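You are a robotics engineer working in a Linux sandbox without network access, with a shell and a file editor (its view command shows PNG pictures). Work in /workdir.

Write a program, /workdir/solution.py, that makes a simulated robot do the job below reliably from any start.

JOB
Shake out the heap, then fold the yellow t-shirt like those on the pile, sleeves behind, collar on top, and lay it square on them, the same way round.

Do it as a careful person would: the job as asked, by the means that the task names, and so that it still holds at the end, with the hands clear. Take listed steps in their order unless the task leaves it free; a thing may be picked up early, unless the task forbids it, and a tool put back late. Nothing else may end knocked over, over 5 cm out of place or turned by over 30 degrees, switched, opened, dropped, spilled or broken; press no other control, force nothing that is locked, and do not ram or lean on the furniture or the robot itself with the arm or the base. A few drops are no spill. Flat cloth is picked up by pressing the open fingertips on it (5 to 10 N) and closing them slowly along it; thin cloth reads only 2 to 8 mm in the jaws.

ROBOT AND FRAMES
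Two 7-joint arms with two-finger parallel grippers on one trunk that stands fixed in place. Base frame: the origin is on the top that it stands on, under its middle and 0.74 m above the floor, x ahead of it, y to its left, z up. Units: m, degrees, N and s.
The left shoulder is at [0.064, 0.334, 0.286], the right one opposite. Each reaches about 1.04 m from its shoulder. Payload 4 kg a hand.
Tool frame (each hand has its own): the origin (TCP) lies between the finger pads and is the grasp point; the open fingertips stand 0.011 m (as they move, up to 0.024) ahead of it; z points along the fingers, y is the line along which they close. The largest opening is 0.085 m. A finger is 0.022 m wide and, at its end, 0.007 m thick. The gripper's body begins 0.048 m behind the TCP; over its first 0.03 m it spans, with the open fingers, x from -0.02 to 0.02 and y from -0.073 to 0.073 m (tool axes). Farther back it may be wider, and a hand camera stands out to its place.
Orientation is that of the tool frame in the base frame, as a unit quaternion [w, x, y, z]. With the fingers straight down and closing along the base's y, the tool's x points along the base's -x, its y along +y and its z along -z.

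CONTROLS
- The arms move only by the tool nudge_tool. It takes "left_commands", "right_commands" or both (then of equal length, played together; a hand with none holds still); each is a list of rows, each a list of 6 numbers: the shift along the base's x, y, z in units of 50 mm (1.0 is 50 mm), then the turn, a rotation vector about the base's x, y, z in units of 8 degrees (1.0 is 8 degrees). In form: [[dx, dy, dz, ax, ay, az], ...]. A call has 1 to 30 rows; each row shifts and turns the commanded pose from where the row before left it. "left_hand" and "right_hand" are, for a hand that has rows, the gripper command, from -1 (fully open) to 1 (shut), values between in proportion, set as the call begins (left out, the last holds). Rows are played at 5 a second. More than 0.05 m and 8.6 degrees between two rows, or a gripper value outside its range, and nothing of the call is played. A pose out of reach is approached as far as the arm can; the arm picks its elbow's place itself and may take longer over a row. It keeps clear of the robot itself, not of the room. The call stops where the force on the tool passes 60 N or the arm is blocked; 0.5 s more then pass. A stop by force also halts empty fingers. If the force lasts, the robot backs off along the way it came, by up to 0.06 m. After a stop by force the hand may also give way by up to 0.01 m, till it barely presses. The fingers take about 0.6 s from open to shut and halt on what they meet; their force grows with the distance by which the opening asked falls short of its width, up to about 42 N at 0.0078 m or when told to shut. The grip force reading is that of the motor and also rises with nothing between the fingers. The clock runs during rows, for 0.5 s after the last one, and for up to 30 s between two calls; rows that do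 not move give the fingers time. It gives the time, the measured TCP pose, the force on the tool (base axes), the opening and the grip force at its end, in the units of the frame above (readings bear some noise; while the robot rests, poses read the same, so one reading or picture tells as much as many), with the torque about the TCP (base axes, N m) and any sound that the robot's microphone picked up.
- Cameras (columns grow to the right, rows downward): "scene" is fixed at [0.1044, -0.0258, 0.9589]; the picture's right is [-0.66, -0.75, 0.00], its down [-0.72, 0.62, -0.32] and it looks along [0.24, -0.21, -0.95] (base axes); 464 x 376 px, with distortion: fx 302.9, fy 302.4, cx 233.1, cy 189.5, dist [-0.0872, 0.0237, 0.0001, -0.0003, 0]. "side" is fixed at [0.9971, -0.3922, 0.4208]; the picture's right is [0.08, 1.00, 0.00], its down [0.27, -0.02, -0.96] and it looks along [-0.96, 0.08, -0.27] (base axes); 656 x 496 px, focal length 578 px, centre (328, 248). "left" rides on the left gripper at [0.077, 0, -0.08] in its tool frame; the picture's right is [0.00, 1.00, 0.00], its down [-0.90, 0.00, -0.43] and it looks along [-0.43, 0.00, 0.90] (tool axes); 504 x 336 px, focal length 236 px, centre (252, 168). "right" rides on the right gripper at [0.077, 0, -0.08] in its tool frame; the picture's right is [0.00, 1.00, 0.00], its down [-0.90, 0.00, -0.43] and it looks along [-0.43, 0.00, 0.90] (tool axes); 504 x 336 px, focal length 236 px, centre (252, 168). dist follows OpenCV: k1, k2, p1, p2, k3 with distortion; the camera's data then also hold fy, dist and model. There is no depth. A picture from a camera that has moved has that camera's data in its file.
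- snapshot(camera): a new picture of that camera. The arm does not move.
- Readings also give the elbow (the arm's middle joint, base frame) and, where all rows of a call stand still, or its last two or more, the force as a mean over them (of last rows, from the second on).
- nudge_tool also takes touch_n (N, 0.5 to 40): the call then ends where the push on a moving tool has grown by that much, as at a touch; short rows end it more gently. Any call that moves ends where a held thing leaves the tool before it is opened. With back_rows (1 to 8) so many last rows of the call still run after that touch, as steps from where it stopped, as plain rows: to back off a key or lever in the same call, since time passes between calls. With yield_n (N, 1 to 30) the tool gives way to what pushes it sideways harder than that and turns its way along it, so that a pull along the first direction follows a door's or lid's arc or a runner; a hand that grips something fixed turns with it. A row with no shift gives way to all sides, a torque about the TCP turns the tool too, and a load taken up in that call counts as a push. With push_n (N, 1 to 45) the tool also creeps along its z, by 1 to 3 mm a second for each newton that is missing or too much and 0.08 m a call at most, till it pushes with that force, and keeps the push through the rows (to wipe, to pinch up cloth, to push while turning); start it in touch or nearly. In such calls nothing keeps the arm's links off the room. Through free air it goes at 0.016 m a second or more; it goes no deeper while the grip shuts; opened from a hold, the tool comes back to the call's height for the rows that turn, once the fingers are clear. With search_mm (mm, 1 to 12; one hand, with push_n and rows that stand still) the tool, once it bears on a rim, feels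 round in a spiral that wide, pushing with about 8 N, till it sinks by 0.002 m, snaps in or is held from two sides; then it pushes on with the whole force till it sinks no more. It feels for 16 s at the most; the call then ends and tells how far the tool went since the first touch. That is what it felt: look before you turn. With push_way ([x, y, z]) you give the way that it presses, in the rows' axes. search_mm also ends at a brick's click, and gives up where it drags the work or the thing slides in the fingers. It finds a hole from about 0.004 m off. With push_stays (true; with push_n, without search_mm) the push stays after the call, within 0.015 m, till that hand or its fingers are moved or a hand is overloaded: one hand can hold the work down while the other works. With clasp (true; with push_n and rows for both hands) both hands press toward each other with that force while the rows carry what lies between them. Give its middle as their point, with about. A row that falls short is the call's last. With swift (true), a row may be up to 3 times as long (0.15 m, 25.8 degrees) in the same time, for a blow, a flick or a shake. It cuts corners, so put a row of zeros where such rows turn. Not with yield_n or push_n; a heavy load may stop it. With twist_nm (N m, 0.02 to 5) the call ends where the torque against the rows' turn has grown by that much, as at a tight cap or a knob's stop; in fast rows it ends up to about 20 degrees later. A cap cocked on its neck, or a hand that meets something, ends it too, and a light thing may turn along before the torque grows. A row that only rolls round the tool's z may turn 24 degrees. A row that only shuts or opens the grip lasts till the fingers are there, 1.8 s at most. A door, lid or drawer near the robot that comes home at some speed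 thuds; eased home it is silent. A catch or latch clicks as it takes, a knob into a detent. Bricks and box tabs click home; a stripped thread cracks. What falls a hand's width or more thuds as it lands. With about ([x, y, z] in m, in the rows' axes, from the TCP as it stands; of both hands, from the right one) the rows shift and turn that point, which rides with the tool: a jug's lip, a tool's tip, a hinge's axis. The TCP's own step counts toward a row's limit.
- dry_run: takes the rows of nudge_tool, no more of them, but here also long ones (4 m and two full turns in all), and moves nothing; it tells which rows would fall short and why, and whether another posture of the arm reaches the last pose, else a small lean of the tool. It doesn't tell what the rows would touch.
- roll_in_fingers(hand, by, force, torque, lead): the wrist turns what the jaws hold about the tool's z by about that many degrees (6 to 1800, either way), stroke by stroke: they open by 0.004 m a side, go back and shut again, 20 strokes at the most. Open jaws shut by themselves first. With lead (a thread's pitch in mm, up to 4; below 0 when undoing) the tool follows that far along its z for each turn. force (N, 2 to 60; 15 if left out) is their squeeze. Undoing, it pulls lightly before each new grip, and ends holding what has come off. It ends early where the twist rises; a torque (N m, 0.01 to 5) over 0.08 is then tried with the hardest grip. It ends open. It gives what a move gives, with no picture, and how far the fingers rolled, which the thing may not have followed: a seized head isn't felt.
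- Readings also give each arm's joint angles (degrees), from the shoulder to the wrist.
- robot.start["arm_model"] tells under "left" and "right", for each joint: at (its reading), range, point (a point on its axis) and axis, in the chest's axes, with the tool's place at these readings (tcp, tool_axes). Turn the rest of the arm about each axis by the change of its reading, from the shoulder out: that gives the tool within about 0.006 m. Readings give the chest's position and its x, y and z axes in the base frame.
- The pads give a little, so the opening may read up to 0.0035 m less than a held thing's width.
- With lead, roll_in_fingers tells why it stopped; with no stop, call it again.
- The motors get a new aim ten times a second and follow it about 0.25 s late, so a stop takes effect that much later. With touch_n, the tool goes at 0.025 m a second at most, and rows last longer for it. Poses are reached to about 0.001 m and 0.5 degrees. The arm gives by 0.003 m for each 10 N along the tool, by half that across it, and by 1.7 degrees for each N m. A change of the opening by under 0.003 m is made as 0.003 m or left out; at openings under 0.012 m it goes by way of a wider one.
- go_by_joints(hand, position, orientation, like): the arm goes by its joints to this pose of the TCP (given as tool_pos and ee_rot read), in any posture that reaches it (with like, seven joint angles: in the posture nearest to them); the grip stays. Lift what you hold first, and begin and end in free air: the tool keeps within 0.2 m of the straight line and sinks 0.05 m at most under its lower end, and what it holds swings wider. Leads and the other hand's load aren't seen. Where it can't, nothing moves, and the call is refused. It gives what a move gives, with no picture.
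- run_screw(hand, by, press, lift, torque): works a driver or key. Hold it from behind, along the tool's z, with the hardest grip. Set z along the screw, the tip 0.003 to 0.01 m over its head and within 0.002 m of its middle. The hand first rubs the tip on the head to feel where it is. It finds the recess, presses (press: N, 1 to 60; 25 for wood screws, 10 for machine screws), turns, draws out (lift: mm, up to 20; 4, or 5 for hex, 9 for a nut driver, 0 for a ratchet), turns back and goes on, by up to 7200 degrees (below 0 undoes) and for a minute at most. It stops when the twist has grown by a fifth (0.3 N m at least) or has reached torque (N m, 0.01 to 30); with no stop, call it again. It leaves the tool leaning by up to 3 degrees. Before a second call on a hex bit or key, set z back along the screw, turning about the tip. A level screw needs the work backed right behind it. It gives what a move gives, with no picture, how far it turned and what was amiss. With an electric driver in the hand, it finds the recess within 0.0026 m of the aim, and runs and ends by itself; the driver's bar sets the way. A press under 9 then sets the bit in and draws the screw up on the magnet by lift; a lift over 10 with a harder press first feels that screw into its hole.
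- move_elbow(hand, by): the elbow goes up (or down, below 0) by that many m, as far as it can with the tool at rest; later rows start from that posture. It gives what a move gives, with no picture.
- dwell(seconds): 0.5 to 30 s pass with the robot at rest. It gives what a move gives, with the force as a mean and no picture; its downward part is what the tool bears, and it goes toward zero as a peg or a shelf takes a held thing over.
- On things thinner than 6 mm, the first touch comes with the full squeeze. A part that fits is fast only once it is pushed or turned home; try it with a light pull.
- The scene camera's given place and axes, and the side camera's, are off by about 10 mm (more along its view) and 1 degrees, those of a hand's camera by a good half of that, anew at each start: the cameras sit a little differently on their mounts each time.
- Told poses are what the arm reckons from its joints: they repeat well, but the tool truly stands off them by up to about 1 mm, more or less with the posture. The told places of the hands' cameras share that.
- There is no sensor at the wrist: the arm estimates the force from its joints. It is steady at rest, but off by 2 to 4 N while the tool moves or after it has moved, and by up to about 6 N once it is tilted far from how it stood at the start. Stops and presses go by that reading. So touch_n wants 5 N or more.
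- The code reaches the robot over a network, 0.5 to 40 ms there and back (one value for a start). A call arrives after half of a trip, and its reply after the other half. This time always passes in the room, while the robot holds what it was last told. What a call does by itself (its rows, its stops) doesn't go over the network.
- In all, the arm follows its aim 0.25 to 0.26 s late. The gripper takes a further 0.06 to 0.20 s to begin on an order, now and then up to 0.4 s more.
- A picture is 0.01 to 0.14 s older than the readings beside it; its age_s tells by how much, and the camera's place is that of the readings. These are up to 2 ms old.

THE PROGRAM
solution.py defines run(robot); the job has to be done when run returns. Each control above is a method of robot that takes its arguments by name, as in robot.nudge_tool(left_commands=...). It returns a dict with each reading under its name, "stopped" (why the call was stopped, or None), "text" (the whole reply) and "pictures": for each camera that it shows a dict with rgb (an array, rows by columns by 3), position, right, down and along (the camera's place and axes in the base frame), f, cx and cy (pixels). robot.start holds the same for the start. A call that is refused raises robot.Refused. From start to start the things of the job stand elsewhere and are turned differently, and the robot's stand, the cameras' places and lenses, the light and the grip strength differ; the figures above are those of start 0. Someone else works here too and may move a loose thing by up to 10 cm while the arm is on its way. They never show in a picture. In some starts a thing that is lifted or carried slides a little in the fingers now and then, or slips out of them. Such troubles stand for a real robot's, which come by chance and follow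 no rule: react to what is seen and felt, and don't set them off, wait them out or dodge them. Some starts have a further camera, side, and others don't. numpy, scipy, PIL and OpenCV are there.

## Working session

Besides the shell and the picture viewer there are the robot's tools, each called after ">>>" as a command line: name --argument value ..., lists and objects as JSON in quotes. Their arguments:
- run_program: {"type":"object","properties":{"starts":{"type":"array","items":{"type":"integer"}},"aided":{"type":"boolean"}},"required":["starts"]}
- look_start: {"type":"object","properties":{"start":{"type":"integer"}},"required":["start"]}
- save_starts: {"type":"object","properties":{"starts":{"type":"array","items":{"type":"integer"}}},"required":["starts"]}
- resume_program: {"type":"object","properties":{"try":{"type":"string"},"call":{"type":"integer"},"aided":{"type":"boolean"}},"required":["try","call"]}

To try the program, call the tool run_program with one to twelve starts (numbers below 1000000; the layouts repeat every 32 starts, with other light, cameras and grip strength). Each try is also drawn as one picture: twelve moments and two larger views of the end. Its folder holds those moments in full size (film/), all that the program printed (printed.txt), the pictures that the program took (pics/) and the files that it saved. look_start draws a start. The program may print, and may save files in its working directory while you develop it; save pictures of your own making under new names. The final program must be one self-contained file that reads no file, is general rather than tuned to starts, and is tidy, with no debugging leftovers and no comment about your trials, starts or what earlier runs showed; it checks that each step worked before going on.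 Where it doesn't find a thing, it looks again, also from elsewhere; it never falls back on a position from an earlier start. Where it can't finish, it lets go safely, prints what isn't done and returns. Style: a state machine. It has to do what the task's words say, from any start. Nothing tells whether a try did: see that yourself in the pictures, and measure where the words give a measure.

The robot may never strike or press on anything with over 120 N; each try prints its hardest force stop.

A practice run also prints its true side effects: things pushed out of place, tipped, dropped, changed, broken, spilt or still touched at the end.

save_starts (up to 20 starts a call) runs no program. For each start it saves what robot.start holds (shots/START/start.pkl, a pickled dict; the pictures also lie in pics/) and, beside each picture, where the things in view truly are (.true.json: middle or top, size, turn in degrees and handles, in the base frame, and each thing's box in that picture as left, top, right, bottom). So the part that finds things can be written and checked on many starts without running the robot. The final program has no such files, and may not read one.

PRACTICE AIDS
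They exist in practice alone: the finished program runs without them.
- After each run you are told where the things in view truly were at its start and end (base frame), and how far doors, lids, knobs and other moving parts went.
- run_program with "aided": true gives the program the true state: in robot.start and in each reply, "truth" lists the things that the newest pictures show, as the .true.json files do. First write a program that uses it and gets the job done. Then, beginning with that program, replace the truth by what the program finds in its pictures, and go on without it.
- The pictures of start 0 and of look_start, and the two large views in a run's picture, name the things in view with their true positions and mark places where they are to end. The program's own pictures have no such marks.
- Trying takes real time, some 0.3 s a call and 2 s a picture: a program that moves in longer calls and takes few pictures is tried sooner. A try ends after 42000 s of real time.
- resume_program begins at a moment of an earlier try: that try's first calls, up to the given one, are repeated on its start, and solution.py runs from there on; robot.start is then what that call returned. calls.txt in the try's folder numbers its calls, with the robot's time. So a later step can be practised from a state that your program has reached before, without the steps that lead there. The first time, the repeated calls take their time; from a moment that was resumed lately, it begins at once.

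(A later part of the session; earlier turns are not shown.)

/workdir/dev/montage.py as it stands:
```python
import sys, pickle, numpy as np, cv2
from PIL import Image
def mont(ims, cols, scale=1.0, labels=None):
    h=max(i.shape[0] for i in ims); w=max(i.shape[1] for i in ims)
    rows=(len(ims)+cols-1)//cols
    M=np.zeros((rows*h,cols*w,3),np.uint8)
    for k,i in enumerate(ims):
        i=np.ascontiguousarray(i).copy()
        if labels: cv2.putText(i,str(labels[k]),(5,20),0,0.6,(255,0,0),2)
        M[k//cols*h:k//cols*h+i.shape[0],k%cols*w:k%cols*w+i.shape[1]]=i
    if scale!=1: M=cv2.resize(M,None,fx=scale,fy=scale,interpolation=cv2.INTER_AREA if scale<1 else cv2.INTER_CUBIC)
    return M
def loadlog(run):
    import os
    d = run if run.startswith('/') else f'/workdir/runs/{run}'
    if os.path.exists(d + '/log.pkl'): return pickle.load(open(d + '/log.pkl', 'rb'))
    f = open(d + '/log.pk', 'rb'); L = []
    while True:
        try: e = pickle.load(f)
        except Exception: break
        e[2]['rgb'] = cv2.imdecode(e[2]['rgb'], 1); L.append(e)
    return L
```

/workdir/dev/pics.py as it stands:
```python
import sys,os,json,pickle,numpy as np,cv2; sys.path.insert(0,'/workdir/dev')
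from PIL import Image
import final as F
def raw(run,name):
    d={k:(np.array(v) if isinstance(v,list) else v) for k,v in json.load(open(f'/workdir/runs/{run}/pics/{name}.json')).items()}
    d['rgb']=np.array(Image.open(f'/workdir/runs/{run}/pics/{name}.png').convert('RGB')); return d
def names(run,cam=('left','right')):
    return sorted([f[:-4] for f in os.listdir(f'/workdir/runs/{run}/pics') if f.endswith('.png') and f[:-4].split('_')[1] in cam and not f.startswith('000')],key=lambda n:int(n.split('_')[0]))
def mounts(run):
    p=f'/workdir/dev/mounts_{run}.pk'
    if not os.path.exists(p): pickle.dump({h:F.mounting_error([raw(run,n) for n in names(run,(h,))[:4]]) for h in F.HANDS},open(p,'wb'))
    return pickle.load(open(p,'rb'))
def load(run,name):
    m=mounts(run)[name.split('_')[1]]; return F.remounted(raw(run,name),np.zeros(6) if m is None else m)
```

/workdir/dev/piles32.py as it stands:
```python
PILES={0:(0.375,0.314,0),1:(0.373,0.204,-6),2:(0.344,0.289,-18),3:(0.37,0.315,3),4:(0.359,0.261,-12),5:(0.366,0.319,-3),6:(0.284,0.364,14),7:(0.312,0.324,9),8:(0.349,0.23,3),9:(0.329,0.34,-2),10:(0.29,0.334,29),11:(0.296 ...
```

```bash
cd /workdir; sed -n 930,1410p solution.py
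```

```text
            self.span = min(length - 0.01, 0.49)
            self.spread(paths, {hand: -90 * SIGN[hand] for hand in HANDS})
            return State.LAY_OUT
        for hand in HANDS:
            paths[hand].append(level(hand, HANG_X, 1.2 * apart * SIGN[hand], 0.6))
        arms.move(paths)
        arms.expect_hold(seeker)
        arms.move({holder: [arms.pose(holder), arms.pose(holder) + pose(0, 0.07 * SIGN[holder], -0.03)],
                   seeker: [arms.pose(seeker), raised(arms.pose(seeker), 0.08)]}, {holder: OPEN})
        return State.REGRASP

    def find_tail(self):
        """Hang the shirt up and find its lowest point from three views of the free hand."""
        arms, holder, seeker = self.arms, self.holder, OTHER[self.holder]
        top, eye = self.drop + 0.29, 0.28

        def view(x=0.0, z=0.0):
            return level(seeker, HANG_X + x, 0.17 * SIGN[seeker], eye + z, lean=98)

        for _ in range(5):
            arms.move({holder: [level(holder, HANG_X, 0, top)], seeker: [view()]}, {seeker: OPEN})
            arms.expect_hold(holder)
            picture = arms.look(seeker)
            end = lowest_pixel(picture)
            if end is None:
                eye, top = min(eye + 0.07, 0.4), max(top - 0.05, 0.52)
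            elif end[1] < 45:
                eye += 0.05
            elif end[1] > 175:
                eye, top = max(eye - 0.04, 0.2), min(top + 0.04, 0.85)
            else:
                pictures = [self.look_when_still(seeker, end)]
                for x, z in ((0.07, 0.015), (-0.07, -0.015)):
                    arms.move({seeker: [view(x, z)]}, step=0.075)
                    pictures.append(arms.look(seeker))
                if all(lowest_pixel(picture) is not None for picture in pictures):
                    return lowest_tail(hanging_surface(pictures))
        raise Setback("the lowest point of the hanging shirt was not found")

    def look_when_still(self, hand, end):
        """A picture of the hanging shirt once its end has stopped swinging."""
        for _ in range(5):
            self.arms.wait(0.6)
            picture = self.arms.look(hand)
            before, end = end, lowest_pixel(picture)
            if end is None or np.linalg.norm(end - before) < 2.5:
                break
        return picture

    # ---- spreading

    def over_front(self, x, z, lean, yaws):
        """Poses of both hands that hold the shirt spread across the table."""
        right = min(-0.15 - self.span / 2, -0.345) if self.span < 0.47 else -0.345
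        return {hand: pose(x, right + self.span * (hand == "left"), z, yaws[hand], lean, -20 * SIGN[hand])
                for hand in HANDS}

    def spread(self, paths, yaws):
        """Go on from some paths to hold the shirt just taut, above the table's front."""
        ends = self.over_front(0.54, 0.47, 20, yaws)
        self.arms.move({hand: paths[hand] + [ends[hand]] for hand in HANDS})
        self.arms.expect_hold(*HANDS)
        self.ease_span(6)

    def ease_span(self, limit):
        """Hold the shirt less wide from now on if it pulls harder than a limit."""
        tension = self.arms.tension()
        if tension > limit:
            self.span -= min((tension - limit / 2) / CLOTH_STIFFNESS, 0.03)

    def lay_out(self):
        arms = self.arms
        yaws = {hand: arms.pose(hand)[3] for hand in HANDS}
        arms.shake(HANDS, 0.11, times=3)
        # Held by its sleeves it is drawn farther, for the whole hem to come onto the table.
        last = (0.16, 0.06, -30) if self.visits[State.TAKE_TIPS] else (0.215, 0.06, -22)
        way = [self.over_front(*point, yaws) for point in
               [(0.63, 0.41, 25), (0.62, 0.27, 15), (0.5, 0.17, 5), (0.36, 0.11, -5), last]]
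        way[-1]["right"][2] = 0.03
        arms.move({hand: [places[hand] for places in way] for hand in HANDS}, step=0.07)
        arms.expect_hold(*HANDS)
        line = Frame((arms.pose("left")[:2] + arms.pose("right")[:2]) / 2, 0)
        arms.grip(["right"], 0.03)
        arms.move({"right": [arms.pose("right") + shift for shift in (pose(0.02, -0.03, 0.05), pose(0.05, 0, 0.15))]
                   + [self.TABLE_VIEW]}, {"right": OPEN})
        arms.unwind({"right": self.TABLE_VIEW})
        shirt = self.see_shirt()
        outlines = {hand: diagonal_outline(hand) for hand in HANDS}
        fits = {hand: shirt.fit(outlines[hand], line) for hand in HANDS}
        tip = min(HANDS, key=lambda hand: fits[hand][0])
        (misfit, frame), hem = fits[tip], shirt.bare_hem()
        if hem and (self.visits[State.TAKE_TIPS] or misfit > 0.008):
            self.face_up = self.face_up and not shirt.shows_print(self.pile, 0.035)
            self.target_hem(hem)
            return State.TAKE_HEM
        if misfit > 0.011:
            if self.visits[State.LAY_OUT] > 1:
                self.release_left()     # hand over hand, the same grips may come round again: begin with another
            raise Setback("the laid shirt shows no known outline")
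        self.face_up = shirt.shows_print(self.pile)
        self.targets = {OTHER[tip]: (frame.xy(outlines[tip][3]), frame.heading - 28 * SIGN[tip])}
        if tip == "right":
            self.targets["right"] = (frame.xy(outlines[tip][-1] + (0.02, 0.03)), frame.heading - 90)
        return State.TAKE_TIPS

    def target_hem(self, hem):
        """Aim at the corners of a hem whose frame points away from the shirt."""
        self.targets = {hand: (hem.xy((HEM[0] * sign, 0)), hem.heading + 45 * sign) for hand, sign in SIGN.items()}

    def release_left(self):
        if self.arms.holds("left"):
            self.arms.grip(["left"], 0.03)

    def take_corners(self, place_for, slack=None):
        """Pinch the target corners, after a second look at each from just above it."""
        def places():
            return {hand: place_for(hand, self.on_table(point - 0.013 * unit(outward)), outward)
                    for hand, (point, outward) in self.targets.items()}

        self.aim(dict.fromkeys(self.targets, self.shirt), 0.07)
        for hand in self.targets:
            self.straighten(hand)
        self.arms.hover(places(), 0.038, {hand: [self.clear_of_table(hand)] for hand in self.targets}, height=0.08)
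        self.aim({hand: Shirt(self.arms.look(hand), 0.005) for hand in self.targets}, 0.035)
        self.arms.pinch(places(), slack)

    def aim(self, shirts, radius):
        for hand, (point, outward) in self.targets.items():
            corner = shirts[hand].corner(point, outward, radius)
            if corner is None:
                raise Setback("a corner is not where it should be")
            self.targets[hand] = corner, outward

    @staticmethod
    def on_table(point):
        return np.array([min(point[0], TABLE_FRONT - 0.018), max(point[1], TABLE_RIGHT + 0.018)])

    def take_tips(self):
        arms = self.arms
        if self.visits[State.TAKE_TIPS] > 3:
            raise Setback("taking the sleeve tips does not bare the hem")
        if "left" in self.targets:
            self.release_left()
        self.take_corners(pinch_pose)
        arms.expect_hold(*HANDS)
        here = {hand: arms.pose(hand) for hand in HANDS}
        self.span = np.clip(np.linalg.norm(here["left"][:2] - here["right"][:2]), 0.4, 0.46)
        self.spread({hand: [raised(here[hand], 0.12)] for hand in HANDS}, {hand: here[hand][3] for hand in HANDS})
        return State.LAY_OUT

    def take_hem(self):
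        arms = self.arms
        self.release_left()
        across = self.targets["left"][0] - self.targets["right"][0]
        hem = Frame((0, 0), nearest_angle(heading_of(across) - 90, 0))
        self.take_corners(lambda hand, point, _: pose(*point, 0, hem.heading - 45 * SIGN[hand]),
                          {hand: -0.012 * SIGN[hand] * hem.axes[0] for hand in HANDS})
        arms.expect_hold(*HANDS)
        left, right = arms.pose("left")[:2], arms.pose("right")[:2]
        if not 0.25 < np.linalg.norm(left - right) < 0.34:
            raise Setback("the corners taken are not those of the hem")
        hem, self.span = Frame((left + right) / 2, hem.heading), 2 * HEM[0] - 0.044
        up = self.by_hem(hem, [(-0.02, 0.18, 70, 10, 0)])
        aloft = self.by_hem(self.workplace().shifted(0, 0.39), [(0, 0.5, 90, 35, 0)])
        if abs(hem.heading) > 45:
            turning = self.by_hem(Frame((0.42, -0.08), hem.heading / 2), [(0, 0.42, 90, 15, 0)])
            up = {hand: up[hand] + turning[hand] for hand in HANDS}
        arms.move({hand: up[hand] + aloft[hand] for hand in HANDS}, step=0.08)
        arms.shake(HANDS, 0.07)
        self.ease_span(4)
        return State.TURN_OVER if self.face_up else State.DRAPE

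    def by_hem(self, frame, way):
        """Paths of the hands that hold the hem: rows of v, z, inward yaw, lean and extra width."""
        return {hand: [frame.pose(SIGN[hand] * (self.span / 2 + wider), v, z, -yaw * SIGN[hand], 0, lean)
                       for v, z, yaw, lean, wider in way] for hand in HANDS}

    def turn_over(self):
        arms = self.arms
        frame = Frame((0.36, -0.11), 75)
        turning = self.by_hem(Frame((0.43, -0.02), 40), [(0, 0.48, 90, 30, 0)])
        laying = self.by_hem(frame, [(0.25, 0.4, 85, 35, 0), (0.26, 0.29, 85, 20, 0), (0.18, 0.14, 95, 0, 0),
                                     (0.09, 0.06, 105, -15, 0), (0.035, 0.02, 110, -25, -0.003)])
        arms.move({hand: turning[hand] + laying[hand] for hand in HANDS}, step=0.07)
        arms.expect_hold(*HANDS)
        arms.let_go(self.by_hem(frame, [(0.025, 0.024, 110, -27, 0.008), (0, 0.02, 110, -27, 0.024),
                                        (0, 0.1, 110, -27, 0.024)]))
        self.step_back()
        self.see_shirt()
        self.target_hem(frame.shifted(0, 0, 180))
        self.face_up = False
        return State.TAKE_HEM

    def drape(self):
        arms, frame = self.arms, self.workplace()
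        arms.move(self.by_hem(frame, [(0.52, 0.48, 90, 35, 0), (0.51, 0.28, 90, 15, 0), (0.38, 0.16, 100, 0, 0),
                                      (0.2, 0.08, 120, -15, 0), (0.1, 0.045, 135, -25, 0),
                                      (0.035, 0.018, 135, -33, -0.003)]), step=0.07)
        arms.expect_hold(*HANDS)
        arms.let_go(self.by_hem(frame, [(0.025, 0.024, 135, -33, 0.008), (0.007, 0.02, 135, -36, 0.022),
                                        (0.01, 0.045, 135, -36, 0.019), (0.05, 0.12, 135, -33, 0.01)]))
        self.step_back()
        self.see_pile()
        shirt = self.see_shirt()
        body = shirt.body_frame(frame.heading)
        widths = [np.ptp(shirt.span(body, v)) for v in np.arange(0.04, 0.25, 0.03)]
        if min(widths) < 0.32 or max(widths) > 0.38:
            raise Setback("the shirt does not lie flat")
        cuffs = {hand: self.cuff(body, SIGN[hand]) for hand in HANDS}
        self.face_up = shirt.shows_print(self.pile)
        if not self.face_up and min(u for u, _ in cuffs.values()) > 0.205:
            return State.FOLD_LEFT
        self.targets = {hand: (body.xy((u * SIGN[hand], v)), body.heading + 75 * SIGN[hand])
                        for hand, (u, v) in cuffs.items()}
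        return State.TAKE_TIPS

    # ---- folding

    def cuff(self, body, sign):
        """How far out (u) a sleeve reaches, at the place (v) where it is best pinched."""
        uv = body.uv(self.shirt.points[self.shirt.points[:, 0] < TABLE_FRONT + 0.01]) * [sign, 1]
        uv = uv[uv[:, 1] > ARMPIT[1]]
        if len(uv) == 0:
            raise Setback("the shirt is shorter than it should be")
        v = uv[np.argmax(uv @ [0.97, 0.24]), 1] - 0.022
        return (self.shirt.span(body, v) * sign).max(), v

    def fold_left(self):
        self.fold_side(1)
        return State.FOLD_RIGHT

    def fold_right(self):
        self.fold_side(-1)
        return State.DRAW_IN

    def fold_side(self, sign):
        """Fold one side in: the left hand takes its hem corner and the right hand its cuff."""
        arms, shirt = self.arms, self.shirt
        body = shirt.body_frame(self.workplace().heading)
        stations = np.arange(0.04, 0.25, 0.01)
        half_width = np.polyfit(stations, [np.ptp(shirt.span(body, v)) / 2 for v in stations], 1)
        strip = self.pile.size[0]
        flap = HEM[0] - strip / 2
        holds = {"left": ((shirt.span(body, 0.035) * sign).max(), 0.028), "right": self.cuff(body, sign)}
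        # Leans along the shirt, at the start and at the end, that keep the two arms apart.
        leans = {"left": (-15, -15), "right": (0, 0)} if sign > 0 else {"left": (-27, -12), "right": (0, -12)}
        starts, folds, strokes = {}, {}, {}
        for hand, (edge, v) in holds.items():
            half = np.polyval(half_width, v)
            # The second flap makes up for half of what the first one left too wide or too narrow.
            crease = half - (flap if sign > 0 else (flap + 2 * half - strip) / 2)
            start = edge - 0.004
            while self.pile.gap(body.xy((sign * start, v))) < 0.028 and start > half + 0.01:
                start -= 0.005
            while np.linalg.norm(body.xy((sign * (start + 0.025), v)) - SHOULDER["right"][:2]) < BASE_CLEARANCE:
                start, v = start - 0.002, v + 0.004
            end = 2 * crease - start + 0.011
            arch = min(0.04, 0.02 + 0.15 * (start - end))
            way = [(start, 0, 0), (start - 0.008, 0.7 * arch, 0), (start - 0.03, arch, 7), (end + 0.02, arch, 35),
                   (end, 0.018, 35), (end - 0.012, 0.026, 35), (end - 0.03, 0.032, 35), (end - 0.03, 0.12, 35)]
            path = [body.pose(sign * u, v, z, 0, sign * lean, np.interp(lean, (0, 35), leans[hand]))
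                    for u, z, lean in way]
            starts[hand], folds[hand], strokes[hand] = path[0], path[1:5], path[5:]
        arms.hover(starts, 0.036, {"left": [body.pose(0.2, 0.1, 0.22, 0, 0, -15)],
                                   "right": [body.pose(0.15 * sign, 0.37, 0.3)]})
        arms.pinch(starts)
        arms.expect_hold(*HANDS)
        arms.move(folds, step=0.04, turn=8)
        arms.let_go(strokes)
        self.step_back()
        shirt = self.see_shirt()
        body = shirt.body_frame(body.heading)
        reach = max((shirt.span(body, v) * sign).max() for v in np.arange(0.02, 0.39, 0.02))
        if reach > (strip if sign < 0 else strip + flap) / 2 + 0.025:
            raise Setback("the side has not stayed folded in")

    def draw_in(self):
        """Slide the strip toward the robot, so that its shoulders come in from over the table's edge."""
        arms, body = self.arms, self.shirt.body_frame(self.workplace().heading)
        drag = np.clip(body.xy((0, NECK[1]))[0] + 0.026 - TABLE_FRONT, 0.02, 0.1)
        way = [leaned_into_reach("right", body.pose(0, 0.065 + v, z, -90), body.heading + 90)
               for v, z in ((drag, 0), (drag - 0.01, 0.014), (0, 0.014), (-0.005, 0.1))]
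        arms.hover({"right": way[0]}, 0.03)
        arms.pinch({"right": way[0]})
        arms.expect_hold("right")
        arms.move({"right": way[1:3]}, step=0.025, turn=8)
        arms.let_go({"right": way[3:]})
        return State.TAKE_SHOULDERS

    # ---- stacking

    def by_shoulders(self, frame, way):
        """Paths of the hands that hold the shoulders: rows of v, z and the tilt of the cloth, which lies
        face down at 0 and face up at 180. The jaws keep in line with the slope of the shoulders."""
        def place(hand, v, z, tilt):
            sign, (flat, upright) = SIGN[hand], unit(tilt)
            turn, lean_u = sign * SHOULDER_SLOPE[hand] * np.array([flat, -upright])
            if tilt == 0:
                lean_u, lean_v = -9 * unit(turn)[::-1]
            elif hand == "left":
                lean_v = np.interp(z, (0.25, 0.45), (-4, 28))
            else:
                lean_v, lean_u = -4, max(lean_u, -16 * flat)
            along = (v, z) + sign * self.slant * unit(tilt)
            return leaned_into_reach(hand, frame.pose(sign * SHOULDER_U, *along, 90 + turn, lean_u, lean_v),
                                     frame.heading + 90 * (hand == "right"))

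        return {hand: [place(hand, *row) for row in way] for hand in HANDS}

    def carry(self, frame, way, step=0.045):
        """Lead the strip by its shoulders."""
        self.arms.move(self.by_shoulders(frame, way), step=step, turn=8)
        self.arms.expect_hold(*HANDS)

    def take_shoulders(self):
        arms = self.arms
        self.step_back(self.STRIP_VIEW)
        self.see_pile()
        strip = self.see_shirt()
        shoulders, self.slant = shoulder_line(strip.points, strip.body_frame(self.workplace().heading))
        # The far fingers come down on the table just beyond the shoulders, and sweep up every layer.
        overhang = max(shoulders.xy((sign * SHOULDER_U, sign * self.slant))[0] for sign in SIGN.values()) \
            + 0.014 - TABLE_FRONT
        if overhang > 0.006 and self.visits[State.DRAW_IN] < 3:
            return State.DRAW_IN
        grip = shoulders.shifted(0, -0.026 - max(overhang, 0))
        starts = {hand: path[0] for hand, path in self.by_shoulders(grip, [(0, 0.002, 0)]).items()}
        arms.hover(starts, 0.05, self.by_shoulders(grip, [(0, 0.22, 30)]))
        arms.pinch(starts)
        arms.move(self.by_shoulders(grip, [(-0.01, 0.06, 35)]), turn=8)
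        if min(map(arms.opening, HANDS)) < ALL_LAYERS and self.visits[State.TAKE_SHOULDERS] < 4:
            arms.move(self.by_shoulders(grip, [(0.005, 0.015, 5)]), turn=8)
            arms.let_go(self.by_shoulders(grip, [(0.03, 0.02, 5), (0.04, 0.1, 5)]), 0.034)
            return State.TAKE_SHOULDERS
        self.carry(grip, [(-0.05, 0.15, 60), (-0.11, 0.3, 80), (-0.14, 0.42, 90), (-0.14, CARRY_HEIGHT, 90)])
        self.slant += PLUMB_SLANT
        self.landing, self.visits[State.LAND] = HEM_ON_PILE + 0.035, 0
        return State.LAND

    def land(self):
        """Set the hem of the hanging strip down on the pile and pay out its lower half; see how that lies."""
        arms, frame = self.arms, self.pile.frame.shifted(0, self.landing)
        last_try = self.visits[State.LAND] >= 4
        self.carry(frame, [(0, CARRY_HEIGHT, 90)])
        arms.raise_elbows(["right"])
        arms.wait(1)
        moved = self.pile.moved(arms.look("right"))
        if moved and not last_try:
            self.pile = moved
            return State.LAND
        way = self.pay_out(frame)
        self.carry(frame, way, step=0.03)
        aside, ahead, width = self.hem_on_pile()
        if last_try or abs(aside) < 0.012 and abs(ahead) < 0.018 and -0.05 < width - self.pile.size[0] < 0.025:
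            return State.FOLD_HALF
        self.carry(frame, [way[1], way[0], (0, CARRY_HEIGHT, 90)], step=0.03)
        # A strip that hangs askew is swung straight by holding one shoulder higher.
        self.slant -= np.clip(aside, -0.04, 0.04) * SHOULDER_U / HANGING
        self.landing -= np.clip(ahead, -0.04, 0.04)
        return State.LAND

    def pay_out(self, frame):
        """The way of the shoulders as the lower half is laid, kept within the right hand's reach."""
        def beyond(row):
            return beyond_reach("right", self.by_shoulders(frame, [row])["right"][0])

        way = []
        for laid in (-0.012, 0.05, 0.14, 0.2):
            rows = [(laid - short, PILE_TOP + HANGING - laid, 90) for short in np.arange(0, 0.07, 0.01)]
            way.append(next((row for row in rows if beyond(row) < 0.02), rows[-1]))
        return way

    def hem_on_pile(self):
        """How far the laid hem lies to the left of its place on the pile and beyond it, and how wide it lies."""
        uv = self.pile.frame.uv(Shirt(self.arms.look("right"), PILE_TOP + 0.006).points)
        uv = uv[np.abs(uv[:, 0]) < 0.16]
        hem = np.percentile(uv[:, 1], 1)
        sides = np.percentile(uv[uv[:, 1] < hem + 0.05, 0], [0.5, 99.5])
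        return sides.mean(), hem - HEM_ON_PILE, np.ptp(sides)

    def fold_half(self):
        """Bring the shoulders back over the lower half, to the pile's collar end."""
        start, end = self.landing + 0.2, 0.04 - self.pile.size[1] / 2
        self.arms.raise_elbows(HANDS)
        self.carry(self.pile.frame, [(start + part * (end - start), PILE_TOP + 0.025 + 0.2 * (1 - part) ** 0.85,
                                      90 + 80 * part) for part in (0.25, 0.5, 0.75, 1)], step=0.035)
        # The left hand's fingers and the right hand's camera keep clear of the left arm's base.
        nearest = self.pile.frame.xy([(SHOULDER_U, end), (-0.04, end - 0.03)])
        room = np.linalg.norm(nearest - SHOULDER["left"][:2], axis=1).min() - BASE_CLEARANCE
        past = end - np.clip(room - 0.022, 0.02, 0.06)
        way = [(v, PILE_TOP + z, 170) for v, z in ((end - 0.02, 0.023), (past, 0.021), (past, 0.11), (0.02, 0.2))]
        paths = self.by_shoulders(self.pile.frame, way)
        paths["right"][2][:2] -= 0.045 * self.pile.frame.axes[0]    # it rises away from the left shoulder
        self.arms.let_go(paths, 0.034)
        return State.INSPECT

    def inspect(self):
        self.step_back()
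        fault = self.fault()
        if fault:
            raise Setback(fault)
        if not self.pile.collar_near:
            raise GiveUp("the arms can only lay it with its collar toward the robot, and the pile lies otherwise")
        return State.DONE

    def fault(self):
        """What the left hand sees amiss with the shirt on the pile, if anything."""
        shirt = Shirt(self.arms.look("left"), PILE_TOP + 0.008)
        if shirt.area < 0.02:
            return "the shirt is not on the pile"
        if not shirt.shows_print():
            return "the front with the collar is not on top"
        low, high = np.percentile(self.pile.frame.uv(shirt.points), [0.2, 99.8], axis=0)
        if np.abs([low + self.pile.size / 2, high - self.pile.size / 2, high - low - self.pile.size]).max() > 0.025:
            return "its edges are off those of the pile"
        if shirt.area < 0.83 * np.prod(high - low):
            return "it is not square"
        return None

    # ---- setbacks

    def recover(self):
        arms = self.arms
        arms.wait(1)
        arms.raise_elbows(HANDS)
        if self.setbacks > 1:
            return self.start_afresh()
        if not any(map(arms.holds, HANDS)):
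            # Cloth that has caught on a finger is held once the hand is shut.
            arms.move({hand: [self.clear_of_table(hand)] for hand in HANDS})
            arms.grip(HANDS, 0)
        holding = [hand for hand in HANDS if arms.holds(hand)]
        if not holding:
            return State.SURVEY
        holder = self.holder if self.holder in holding else holding[0]
        free = OTHER[holder]
        if free in holding:
            arms.grip([free], 0.03)
        arms.move({hand: [self.clear_of_table(hand)] for hand in HANDS}, {free: OPEN})
        arms.move({holder: [level(holder, HANG_X, 0.1 * SIGN[holder], 0.6, lean=60), level(holder, HANG_X, 0, 0.7)],
                   free: [level(free, 0.5, 0.3 * SIGN[free], 0.35, lean=60)]})
        arms.raise_elbows(HANDS)
        return self.shake_out(holder, 0.48)

    def start_afresh(self):
        """The arms may stand at the limits of their joints: let them find other postures, and lay the shirt down."""
        arms = self.arms
        if all(map(arms.holds, HANDS)):
            arms.grip(["right"], 0.03)
        for hand in HANDS:
            with suppress(Setback):
                arms.move({hand: [self.clear_of_table(hand)]})
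            with suppress(Setback):
                arms.by_joints(hand, pose(0.42, 0.22 * SIGN[hand] - 0.1, 0.45))
        self.put_down()
        return State.SURVEY

    def put_down(self):
        """Lower whatever is held onto the table, let go of it and lift the hands clear."""
        arms = self.arms
        holding = [hand for hand in HANDS if arms.holds(hand)]
        if holding:
            sides = {hand: 0.12 if len(holding) == 2 else 0 if hand in holding else 0.3 for hand in HANDS}
            with suppress(Setback):
                arms.move({hand: [self.clear_of_table(hand)] + [pose(0.38, -0.13 + sides[hand] * SIGN[hand], z)
                                                                for z in (0.4, 0.1 if hand in holding else 0.3)]
                           for hand in HANDS})
        for hand in HANDS:
            with suppress(Setback):
                arms.grip([hand], OPEN)
        with suppress(Setback):
            self.step_back()


def run(robot):
    Job(robot).run()
```

>>> run_program --starts '[161,162,164,167,168,169,172,175,177,178,182,184]' --aided false

```text
start 161: the program ran to its end; ended at 409 s after 252 calls; force stops 0; side effects: none; picture: runs/039_start161/film.png
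truly, at the start (base frame, m): yellow t-shirt middle [0.325, -0.164, 0.037], its own corners (two of the hem, then the upper outer ends) [[0.337, -0.232, 0.002], [0.307, -0.187, 0.002], [0.315, -0.054, 0.001], [0.388, -0.178, 0.005]], the middle of its top edge [0.332, -0.13, 0.058], 16% lying open; blue plug middle [0.345, -0.614, 0.006], turned 90.0 degrees; red plug middle [0.307, -0.626, 0.006], turned 90.0 degrees; yellow plug middle [0.269, -0.614, 0.006], turned 90.0 degrees; brown plug middle [0.231, -0.626, 0.006], turned 90.0 degrees; green plug middle [0.193, -0.602, 0.006], turned 90.0 degrees; folded blue t-shirt middle [0.373, 0.204, 0.031], turned 84.0 degrees; folded green t-shirt middle [0.364, 0.206, 0.01], turned 82.0 degrees
truly, at the end (base frame, m): yellow t-shirt middle [0.382, 0.216, 0.058], its own corners (two of the hem, then the upper outer ends) [[0.301, 0.217, 0.046], [0.302, 0.272, 0.043], [0.364, 0.263, 0.054], [0.369, 0.123, 0.049]], the middle of its top edge [0.275, 0.23, 0.043], 27% lying open; folded blue t-shirt middle [0.374, 0.217, 0.031], turned 83.0 degrees; folded green t-shirt middle [0.363, 0.209, 0.01], turned 81.0 degrees
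DRAPE: the shirt does not lie flat.
The shirt lies folded on the pile.

start 162: the program ran to its end; ended at 302 s after 184 calls; force stops 0; side effects: none; picture: runs/039_start162/film.png
truly, at the start (base frame, m): yellow t-shirt middle [0.325, -0.164, 0.037], its own corners (two of the hem, then the upper outer ends) [[0.337, -0.232, 0.002], [0.307, -0.188, 0.002], [0.315, -0.054, 0.001], [0.388, -0.178, 0.005]], the middle of its top edge [0.331, -0.13, 0.058], 16% lying open; blue plug middle [0.345, -0.614, 0.006], turned 90.0 degrees; red plug middle [0.307, -0.626, 0.006], turned 90.0 degrees; yellow plug middle [0.269, -0.614, 0.006], turned 90.0 degrees; brown plug middle [0.231, -0.626, 0.006], turned 90.0 degrees; green plug middle [0.193, -0.602, 0.006], turned 90.0 degrees
truly, at the end (base frame, m): yellow t-shirt middle [0.355, 0.287, 0.057], its own corners (two of the hem, then the upper outer ends) [[0.259, 0.287, 0.051], [0.292, 0.374, 0.043], [0.345, 0.345, 0.056], [0.301, 0.206, 0.056]], the middle of its top edge [0.24, 0.317, 0.043], 27% lying open; folded blue t-shirt middle [0.344, 0.289, 0.031], turned 72.0 degrees; folded green t-shirt middle [0.334, 0.288, 0.01], turned 69.0 degrees
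The shirt lies folded on the pile.

start 164: the program ran to its end; ended at 277 s after 161 calls; force stops 0; side effects: none; picture: runs/039_start164/film.png
truly, at the start (base frame, m): yellow t-shirt middle [0.305, -0.14, 0.037], its own corners (two of the hem, then the upper outer ends) [[0.293, -0.072, 0.002], [0.323, -0.117, 0.002], [0.315, -0.25, 0.001], [0.242, -0.126, 0.005]], the middle of its top edge [0.298, -0.174, 0.058], 16% lying open; blue plug middle [0.345, -0.614, 0.006], turned 90.0 degrees; red plug middle [0.307, -0.626, 0.006], turned 90.0 degrees; yellow plug middle [0.269, -0.614, 0.006], turned 90.0 degrees; brown plug middle [0.231, -0.626, 0.006], turned 90.0 degrees; green plug middle [0.193, -0.602, 0.006], turned 90.0 degrees
truly, at the end (base frame, m): yellow t-shirt middle [0.367, 0.262, 0.057], its own corners (two of the hem, then the upper outer ends) [[0.278, 0.256, 0.043], [0.315, 0.347, 0.043], [0.369, 0.277, 0.062], [0.332, 0.226, 0.056]], the middle of its top edge [0.248, 0.288, 0.043], 29% lying open; folded blue t-shirt middle [0.359, 0.261, 0.031], turned 78.0 degrees; folded green t-shirt middle [0.349, 0.265, 0.01], turned 76.0 degrees
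The shirt lies folded on the pile.

start 167: the program ran to its end; ended at 266 s after 161 calls; force stops 0; side effects: none; picture: runs/039_start167/film.png
truly, at the start (base frame, m): yellow t-shirt middle [0.305, -0.14, 0.037], its own corners (two of the hem, then the upper outer ends) [[0.293, -0.072, 0.002], [0.323, -0.117, 0.002], [0.315, -0.25, 0.001], [0.242, -0.126, 0.005]], the middle of its top edge [0.298, -0.174, 0.058], 16% lying open; blue plug middle [0.345, -0.614, 0.006], turned 90.0 degrees; red plug middle [0.307, -0.626, 0.006], turned 90.0 degrees; yellow plug middle [0.269, -0.614, 0.006], turned 90.0 degrees; brown plug middle [0.231, -0.626, 0.006], turned 90.0 degrees; green plug middle [0.193, -0.602, 0.006], turned 90.0 degrees
truly, at the end (base frame, m): yellow t-shirt middle [0.323, 0.324, 0.057], its own corners (two of the hem, then the upper outer ends) [[0.232, 0.282, 0.043], [0.223, 0.353, 0.044], [0.3, 0.357, 0.055], [0.321, 0.271, 0.067]], the middle of its top edge [0.205, 0.313, 0.043], 29% lying open; folded blue t-shirt middle [0.312, 0.324, 0.031], turned 99.0 degrees; folded green t-shirt middle [0.3, 0.312, 0.01], turned 96.0 degrees
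The shirt lies folded on the pile.

start 168: the program ran to its end; ended at 282 s after 171 calls; force stops 0; side effects: none; picture: runs/039_start168/film.png
truly, at the start (base frame, m): yellow t-shirt middle [0.305, -0.14, 0.037], its own corners (two of the hem, then the upper outer ends) [[0.293, -0.072, 0.002], [0.323, -0.117, 0.002], [0.315, -0.25, 0.001], [0.242, -0.126, 0.005]], the middle of its top edge [0.298, -0.174, 0.058], 16% lying open; blue plug middle [0.345, -0.614, 0.006], turned 90.0 degrees; red plug middle [0.307, -0.626, 0.006], turned 90.0 degrees; yellow plug middle [0.269, -0.614, 0.006], turned 90.0 degrees; brown plug middle [0.231, -0.626, 0.006], turned 90.0 degrees; green plug middle [0.193, -0.602, 0.006], turned 90.0 degrees
truly, at the end (base frame, m): yellow t-shirt middle [0.351, 0.226, 0.056], its own corners (two of the hem, then the upper outer ends) [[0.265, 0.198, 0.046], [0.263, 0.263, 0.043], [0.328, 0.289, 0.056], [0.305, 0.18, 0.053]], the middle of its top edge [0.227, 0.235, 0.043], 28% lying open; folded blue t-shirt middle [0.349, 0.23, 0.031], turned 93.0 degrees; folded green t-shirt middle [0.339, 0.224, 0.01], turned 90.0 degrees
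The shirt lies folded on the pile.

start 169: the program ran to its end; ended at 254 s after 144 calls; force stops 0; side effects: none; picture: runs/039_start169/film.png
truly, at the start (base frame, m): yellow t-shirt middle [0.306, -0.162, 0.035], its own corners (two of the hem, then the upper outer ends) [[0.387, -0.167, 0.002], [0.311, -0.185, 0.001], [0.289, -0.064, 0.001], [0.367, -0.235, 0.003]], the middle of its top edge [0.215, -0.109, 0.002], 17% lying open; blue plug middle [0.345, -0.614, 0.006], turned 90.0 degrees; red plug middle [0.307, -0.626, 0.006], turned 90.0 degrees; yellow plug middle [0.269, -0.614, 0.006], turned 90.0 degrees; brown plug middle [0.231, -0.626, 0.006], turned 90.0 degrees; green plug middle [0.193, -0.602, 0.006], turned 90.0 degrees
truly, at the end (base frame, m): yellow t-shirt middle [0.338, 0.333, 0.057], its own corners (two of the hem, then the upper outer ends) [[0.256, 0.299, 0.044], [0.253, 0.416, 0.043], [0.326, 0.375, 0.048], [0.32, 0.316, 0.057]], the middle of its top edge [0.215, 0.348, 0.043], 29% lying open; folded blue t-shirt middle [0.329, 0.34, 0.031], turned 88.0 degrees; folded green t-shirt middle [0.32, 0.339, 0.01], turned 86.0 degrees
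The shirt lies folded on the pile.

start 172: the program ran to its end; ended at 247 s after 149 calls; force stops 0; side effects: none; picture: runs/039_start172/film.png
truly, at the start (base frame, m): yellow t-shirt middle [0.324, -0.142, 0.035], its own corners (two of the hem, then the upper outer ends) [[0.243, -0.138, 0.002], [0.319, -0.119, 0.001], [0.341, -0.24, 0.001], [0.263, -0.069, 0.003]], the middle of its top edge [0.415, -0.195, 0.002], 17% lying open; blue plug middle [0.345, -0.614, 0.006], turned 90.0 degrees; red plug middle [0.307, -0.626, 0.006], turned 90.0 degrees; yellow plug middle [0.269, -0.614, 0.006], turned 90.0 degrees; brown plug middle [0.231, -0.626, 0.006], turned 90.0 degrees; green plug middle [0.193, -0.602, 0.006], turned 90.0 degrees; folded blue t-shirt middle [0.391, 0.222, 0.031], turned 97.0 degrees; folded green t-shirt middle [0.378, 0.213, 0.01], turned 94.0 degrees
truly, at the end (base frame, m): yellow t-shirt middle [0.397, 0.218, 0.058], its own corners (two of the hem, then the upper outer ends) [[0.312, 0.136, 0.048], [0.303, 0.263, 0.043], [0.393, 0.237, 0.053], [0.406, 0.13, 0.057]], the middle of its top edge [0.29, 0.212, 0.043], 26% lying open; folded blue t-shirt middle [0.391, 0.222, 0.031], turned 97.0 degrees; folded green t-shirt middle [0.378, 0.213, 0.01], turned 94.0 degrees
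The shirt lies folded on the pile.

start 175: the program ran to its end; ended at 249 s after 149 calls; force stops 0; side effects: none; picture: runs/039_start175/film.png
truly, at the start (base frame, m): yellow t-shirt middle [0.306, -0.162, 0.035], its own corners (two of the hem, then the upper outer ends) [[0.387, -0.167, 0.002], [0.311, -0.185, 0.001], [0.289, -0.064, 0.001], [0.367, -0.235, 0.003]], the middle of its top edge [0.215, -0.109, 0.002], 17% lying open; blue plug middle [0.345, -0.614, 0.006], turned 90.0 degrees; red plug middle [0.307, -0.626, 0.006], turned 90.0 degrees; yellow plug middle [0.269, -0.614, 0.006], turned 90.0 degrees; brown plug middle [0.231, -0.626, 0.006], turned 90.0 degrees; green plug middle [0.193, -0.602, 0.006], turned 90.0 degrees
truly, at the end (base frame, m): yellow t-shirt middle [0.302, 0.218, 0.057], its own corners (two of the hem, then the upper outer ends) [[0.236, 0.188, 0.043], [0.226, 0.25, 0.043], [0.294, 0.205, 0.046], [0.277, 0.172, 0.062]], the middle of its top edge [0.184, 0.207, 0.047], 26% lying open; folded blue t-shirt middle [0.302, 0.209, 0.031], turned 93.0 degrees; folded green t-shirt middle [0.292, 0.203, 0.01], turned 90.0 degrees
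The shirt lies folded on the pile.

start 177: the program ran to its end; ended at 946 s after 564 calls; force stops 0; side effects: none; picture: runs/039_start177/film.png
truly, at the start (base frame, m): yellow t-shirt middle [0.324, -0.142, 0.035], its own corners (two of the hem, then the upper outer ends) [[0.243, -0.138, 0.002], [0.319, -0.119, 0.001], [0.341, -0.24, 0.001], [0.263, -0.069, 0.003]], the middle of its top edge [0.415, -0.195, 0.002], 17% lying open; blue plug middle [0.345, -0.614, 0.006], turned 90.0 degrees; red plug middle [0.307, -0.626, 0.006], turned 90.0 degrees; yellow plug middle [0.269, -0.614, 0.006], turned 90.0 degrees; brown plug middle [0.231, -0.626, 0.006], turned 90.0 degrees; green plug middle [0.193, -0.602, 0.006], turned 90.0 degrees
truly, at the end (base frame, m): yellow t-shirt middle [0.313, 0.293, 0.058], its own corners (two of the hem, then the upper outer ends) [[0.266, 0.254, 0.043], [0.234, 0.319, 0.043], [0.287, 0.369, 0.05], [0.312, 0.265, 0.063]], the middle of its top edge [0.206, 0.286, 0.043], 25% lying open; folded blue t-shirt middle [0.309, 0.288, 0.031], turned 94.0 degrees; folded green t-shirt middle [0.299, 0.281, 0.01], turned 91.0 degrees
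LAY_OUT: the laid shirt shows no known outline.
INSPECT: its edges are off those of the pile.
INSPECT: its edges are off those of the pile.
LAY_OUT: the laid shirt shows no known outline.
LAY_OUT: the laid shirt shows no known outline.
The shirt lies folded on the pile.

start 178: the program ran to its end; ended at 259 s after 149 calls; force stops 0; side effects: none; picture: runs/039_start178/film.png
truly, at the start (base frame, m): yellow t-shirt middle [0.305, -0.14, 0.037], its own corners (two of the hem, then the upper outer ends) [[0.293, -0.072, 0.002], [0.323, -0.117, 0.002], [0.315, -0.25, 0.001], [0.242, -0.126, 0.005]], the middle of its top edge [0.298, -0.174, 0.058], 16% lying open; blue plug middle [0.345, -0.614, 0.006], turned 90.0 degrees; red plug middle [0.307, -0.626, 0.006], turned 90.0 degrees; yellow plug middle [0.269, -0.614, 0.006], turned 90.0 degrees; brown plug middle [0.231, -0.626, 0.006], turned 90.0 degrees; green plug middle [0.193, -0.602, 0.006], turned 90.0 degrees; folded blue t-shirt middle [0.378, 0.231, 0.031], turned 99.0 degrees; folded green t-shirt middle [0.366, 0.219, 0.01], turned 97.0 degrees
truly, at the end (base frame, m): yellow t-shirt middle [0.381, 0.23, 0.057], its own corners (two of the hem, then the upper outer ends) [[0.293, 0.178, 0.047], [0.294, 0.273, 0.043], [0.364, 0.311, 0.051], [0.35, 0.188, 0.07]], the middle of its top edge [0.265, 0.226, 0.043], 29% lying open; folded blue t-shirt middle [0.378, 0.231, 0.031], turned 99.0 degrees; folded green t-shirt middle [0.366, 0.219, 0.01], turned 97.0 degrees
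The shirt lies folded on the pile.

start 182: the program ran to its end; ended at 273 s after 167 calls; force stops 0; side effects: none; picture: runs/039_start182/film.png
truly, at the start (base frame, m): yellow t-shirt middle [0.305, -0.14, 0.037], its own corners (two of the hem, then the upper outer ends) [[0.293, -0.072, 0.002], [0.323, -0.117, 0.002], [0.315, -0.25, 0.001], [0.242, -0.126, 0.005]], the middle of its top edge [0.298, -0.174, 0.058], 16% lying open; blue plug middle [0.345, -0.614, 0.006], turned 90.0 degrees; folded blue t-shirt middle [0.395, 0.256, 0.031], turned 96.0 degrees; red plug middle [0.307, -0.626, 0.006], turned 90.0 degrees; folded green t-shirt middle [0.383, 0.247, 0.01], turned 93.0 degrees; yellow plug middle [0.269, -0.614, 0.006], turned 90.0 degrees; brown plug middle [0.231, -0.626, 0.006], turned 90.0 degrees
truly, at the end (base frame, m): yellow t-shirt middle [0.408, 0.256, 0.056], its own corners (two of the hem, then the upper outer ends) [[0.318, 0.233, 0.044], [0.31, 0.297, 0.044], [0.379, 0.319, 0.05], [0.374, 0.199, 0.052]], the middle of its top edge [0.295, 0.242, 0.043], 28% lying open; folded blue t-shirt middle [0.395, 0.256, 0.031], turned 96.0 degrees; folded green t-shirt middle [0.383, 0.247, 0.01], turned 93.0 degrees
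The shirt lies folded on the pile.

start 184: the program ran to its end; ended at 264 s after 157 calls; force stops 0; side effects: none; picture: runs/039_start184/film.png
truly, at the start (base frame, m): yellow t-shirt middle [0.324, -0.142, 0.035], its own corners (two of the hem, then the upper outer ends) [[0.243, -0.138, 0.002], [0.319, -0.119, 0.001], [0.341, -0.24, 0.001], [0.263, -0.069, 0.003]], the middle of its top edge [0.415, -0.195, 0.002], 17% lying open; blue plug middle [0.345, -0.614, 0.006], turned 90.0 degrees; red plug middle [0.307, -0.626, 0.006], turned 90.0 degrees; yellow plug middle [0.269, -0.614, 0.006], turned 90.0 degrees; brown plug middle [0.231, -0.626, 0.006], turned 90.0 degrees; green plug middle [0.193, -0.602, 0.006], turned 90.0 degrees
truly, at the end (base frame, m): yellow t-shirt middle [0.33, 0.284, 0.058], its own corners (two of the hem, then the upper outer ends) [[0.26, 0.296, 0.043], [0.268, 0.347, 0.043], [0.338, 0.363, 0.051], [0.288, 0.206, 0.062]], the middle of its top edge [0.224, 0.321, 0.044], 27% lying open; folded blue t-shirt middle [0.319, 0.283, 0.031], turned 74.0 degrees; folded green t-shirt middle [0.309, 0.283, 0.01], turned 71.0 degrees
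The shirt lies folded on the pile.
```

```bash
cd /workdir/dev; cat endp.py; python3 endp.py 039_start161 039_start162 039_start164 039_start167 039_start168 039_start169; cp ../view/a.png ../view/e1.png 2>/dev/null || cp view/a.png view/e1.png; python3 endp.py 039_start172 039_start175 039_start177 039_start178 039_start182 039_start184; cp ../view/a.png ../view/e2.png 2>/dev/null || cp view/a.png view/e2.png; ls ../view view 2>/dev/null | head -20
```

```text
"""endp.py run[:name,...] : the last left picture in the true pile's frame"""
from pics import *
from montage import mont
from piles32 import PILES
ims=[];lab=[]; ppm=1500; H=0.165
for run in sys.argv[1:]:
    run,_,sel=run.partition(':')
    for n in (sel.split(',') if sel else names(run,('left',))[-1:]):
        pic=load(run,n); t=PILES[int(run.split('start')[1])%32]; fr=F.Frame(t[:2],t[2]); z=0.05
        u,v=np.meshgrid(np.arange(H,-H,-1/ppm),np.arange(H,-H,-1/ppm)); P=fr.xy(np.dstack([u,v])); c,r=F.project(pic,np.dstack([P,np.full(u.shape,z)]))
        im=cv2.remap(pic['rgb'],c.astype(np.float32),r.astype(np.float32),cv2.INTER_CUBIC)
        for m,col in((0,(255,0,0)),(0.025,(0,255,255)),(-0.025,(0,255,255))):
            a,b=0.1075+m,0.122+m; cv2.rectangle(im,(int((H-a)*ppm),int((H-b)*ppm)),(int((H+a)*ppm),int((H+b)*ppm)),col,1)
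        ims.append(im); lab.append(f'{run} {n}')
        uv=fr.uv(F.Shirt(pic,z).points); e=np.percentile(uv,[0.2,99.8],axis=0); rf,size=F.rectangle(F.Shirt(pic,z).points,fr.heading)
        print(run,n,'near,far,right,left',np.round([e[0,1]+.122,e[1,1]-.122,e[0,0]+.1075,e[1,0]-.1075],3),'size',size.round(3),'turn %.1f'%(rf.heading-fr.heading))
Image.fromarray(mont(ims,4,1,lab)).save('/workdir/view/a.png')
039_start161 293_left near,far,right,left [ 0.003 -0.     0.013  0.01 ] size [0.212 0.24 ] turn 0.3
039_start162 217_left near,far,right,left [0.01  0.003 0.003 0.   ] size [0.212 0.238] turn -0.8
039_start164 194_left near,far,right,left [ 0.002 -0.003 -0.002  0.012] size [0.227 0.24 ] turn 1.8
039_start167 193_left near,far,right,left [ 0.008  0.003 -0.006  0.006] size [0.227 0.238] turn -0.4
039_start168 203_left near,far,right,left [-0.002 -0.004 -0.006 -0.001] size [0.22  0.243] turn -1.1
039_start169 174_left near,far,right,left [ 0.002  0.    -0.009 -0.001] size [0.222 0.242] turn -0.9
039_start172 180_left near,far,right,left [ 0.006 -0.016 -0.022  0.   ] size [0.236 0.222] turn -1.2
039_start175 178_left near,far,right,left [-0.001 -0.007  0.008  0.009] size [0.21  0.237] turn 3.5
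039_start177 619_left near,far,right,left [ 0.01  -0.013  0.003  0.005] size [0.217 0.221] turn 0.1
039_start178 180_left near,far,right,left [ 0.001 -0.009 -0.008  0.005] size [0.227 0.235] turn 0.8
039_start182 200_left near,far,right,left [ 0.016  0.006 -0.003  0.005] size [0.222 0.233] turn -0.7
039_start184 187_left near,far,right,left [ 0.012 -0.004  0.001  0.008] size [0.222 0.228] turn -3.5
../view:
a.png
b.png
c.png
e1.png
e2.png
scenes0.png
scenes16.png
sides.png
```

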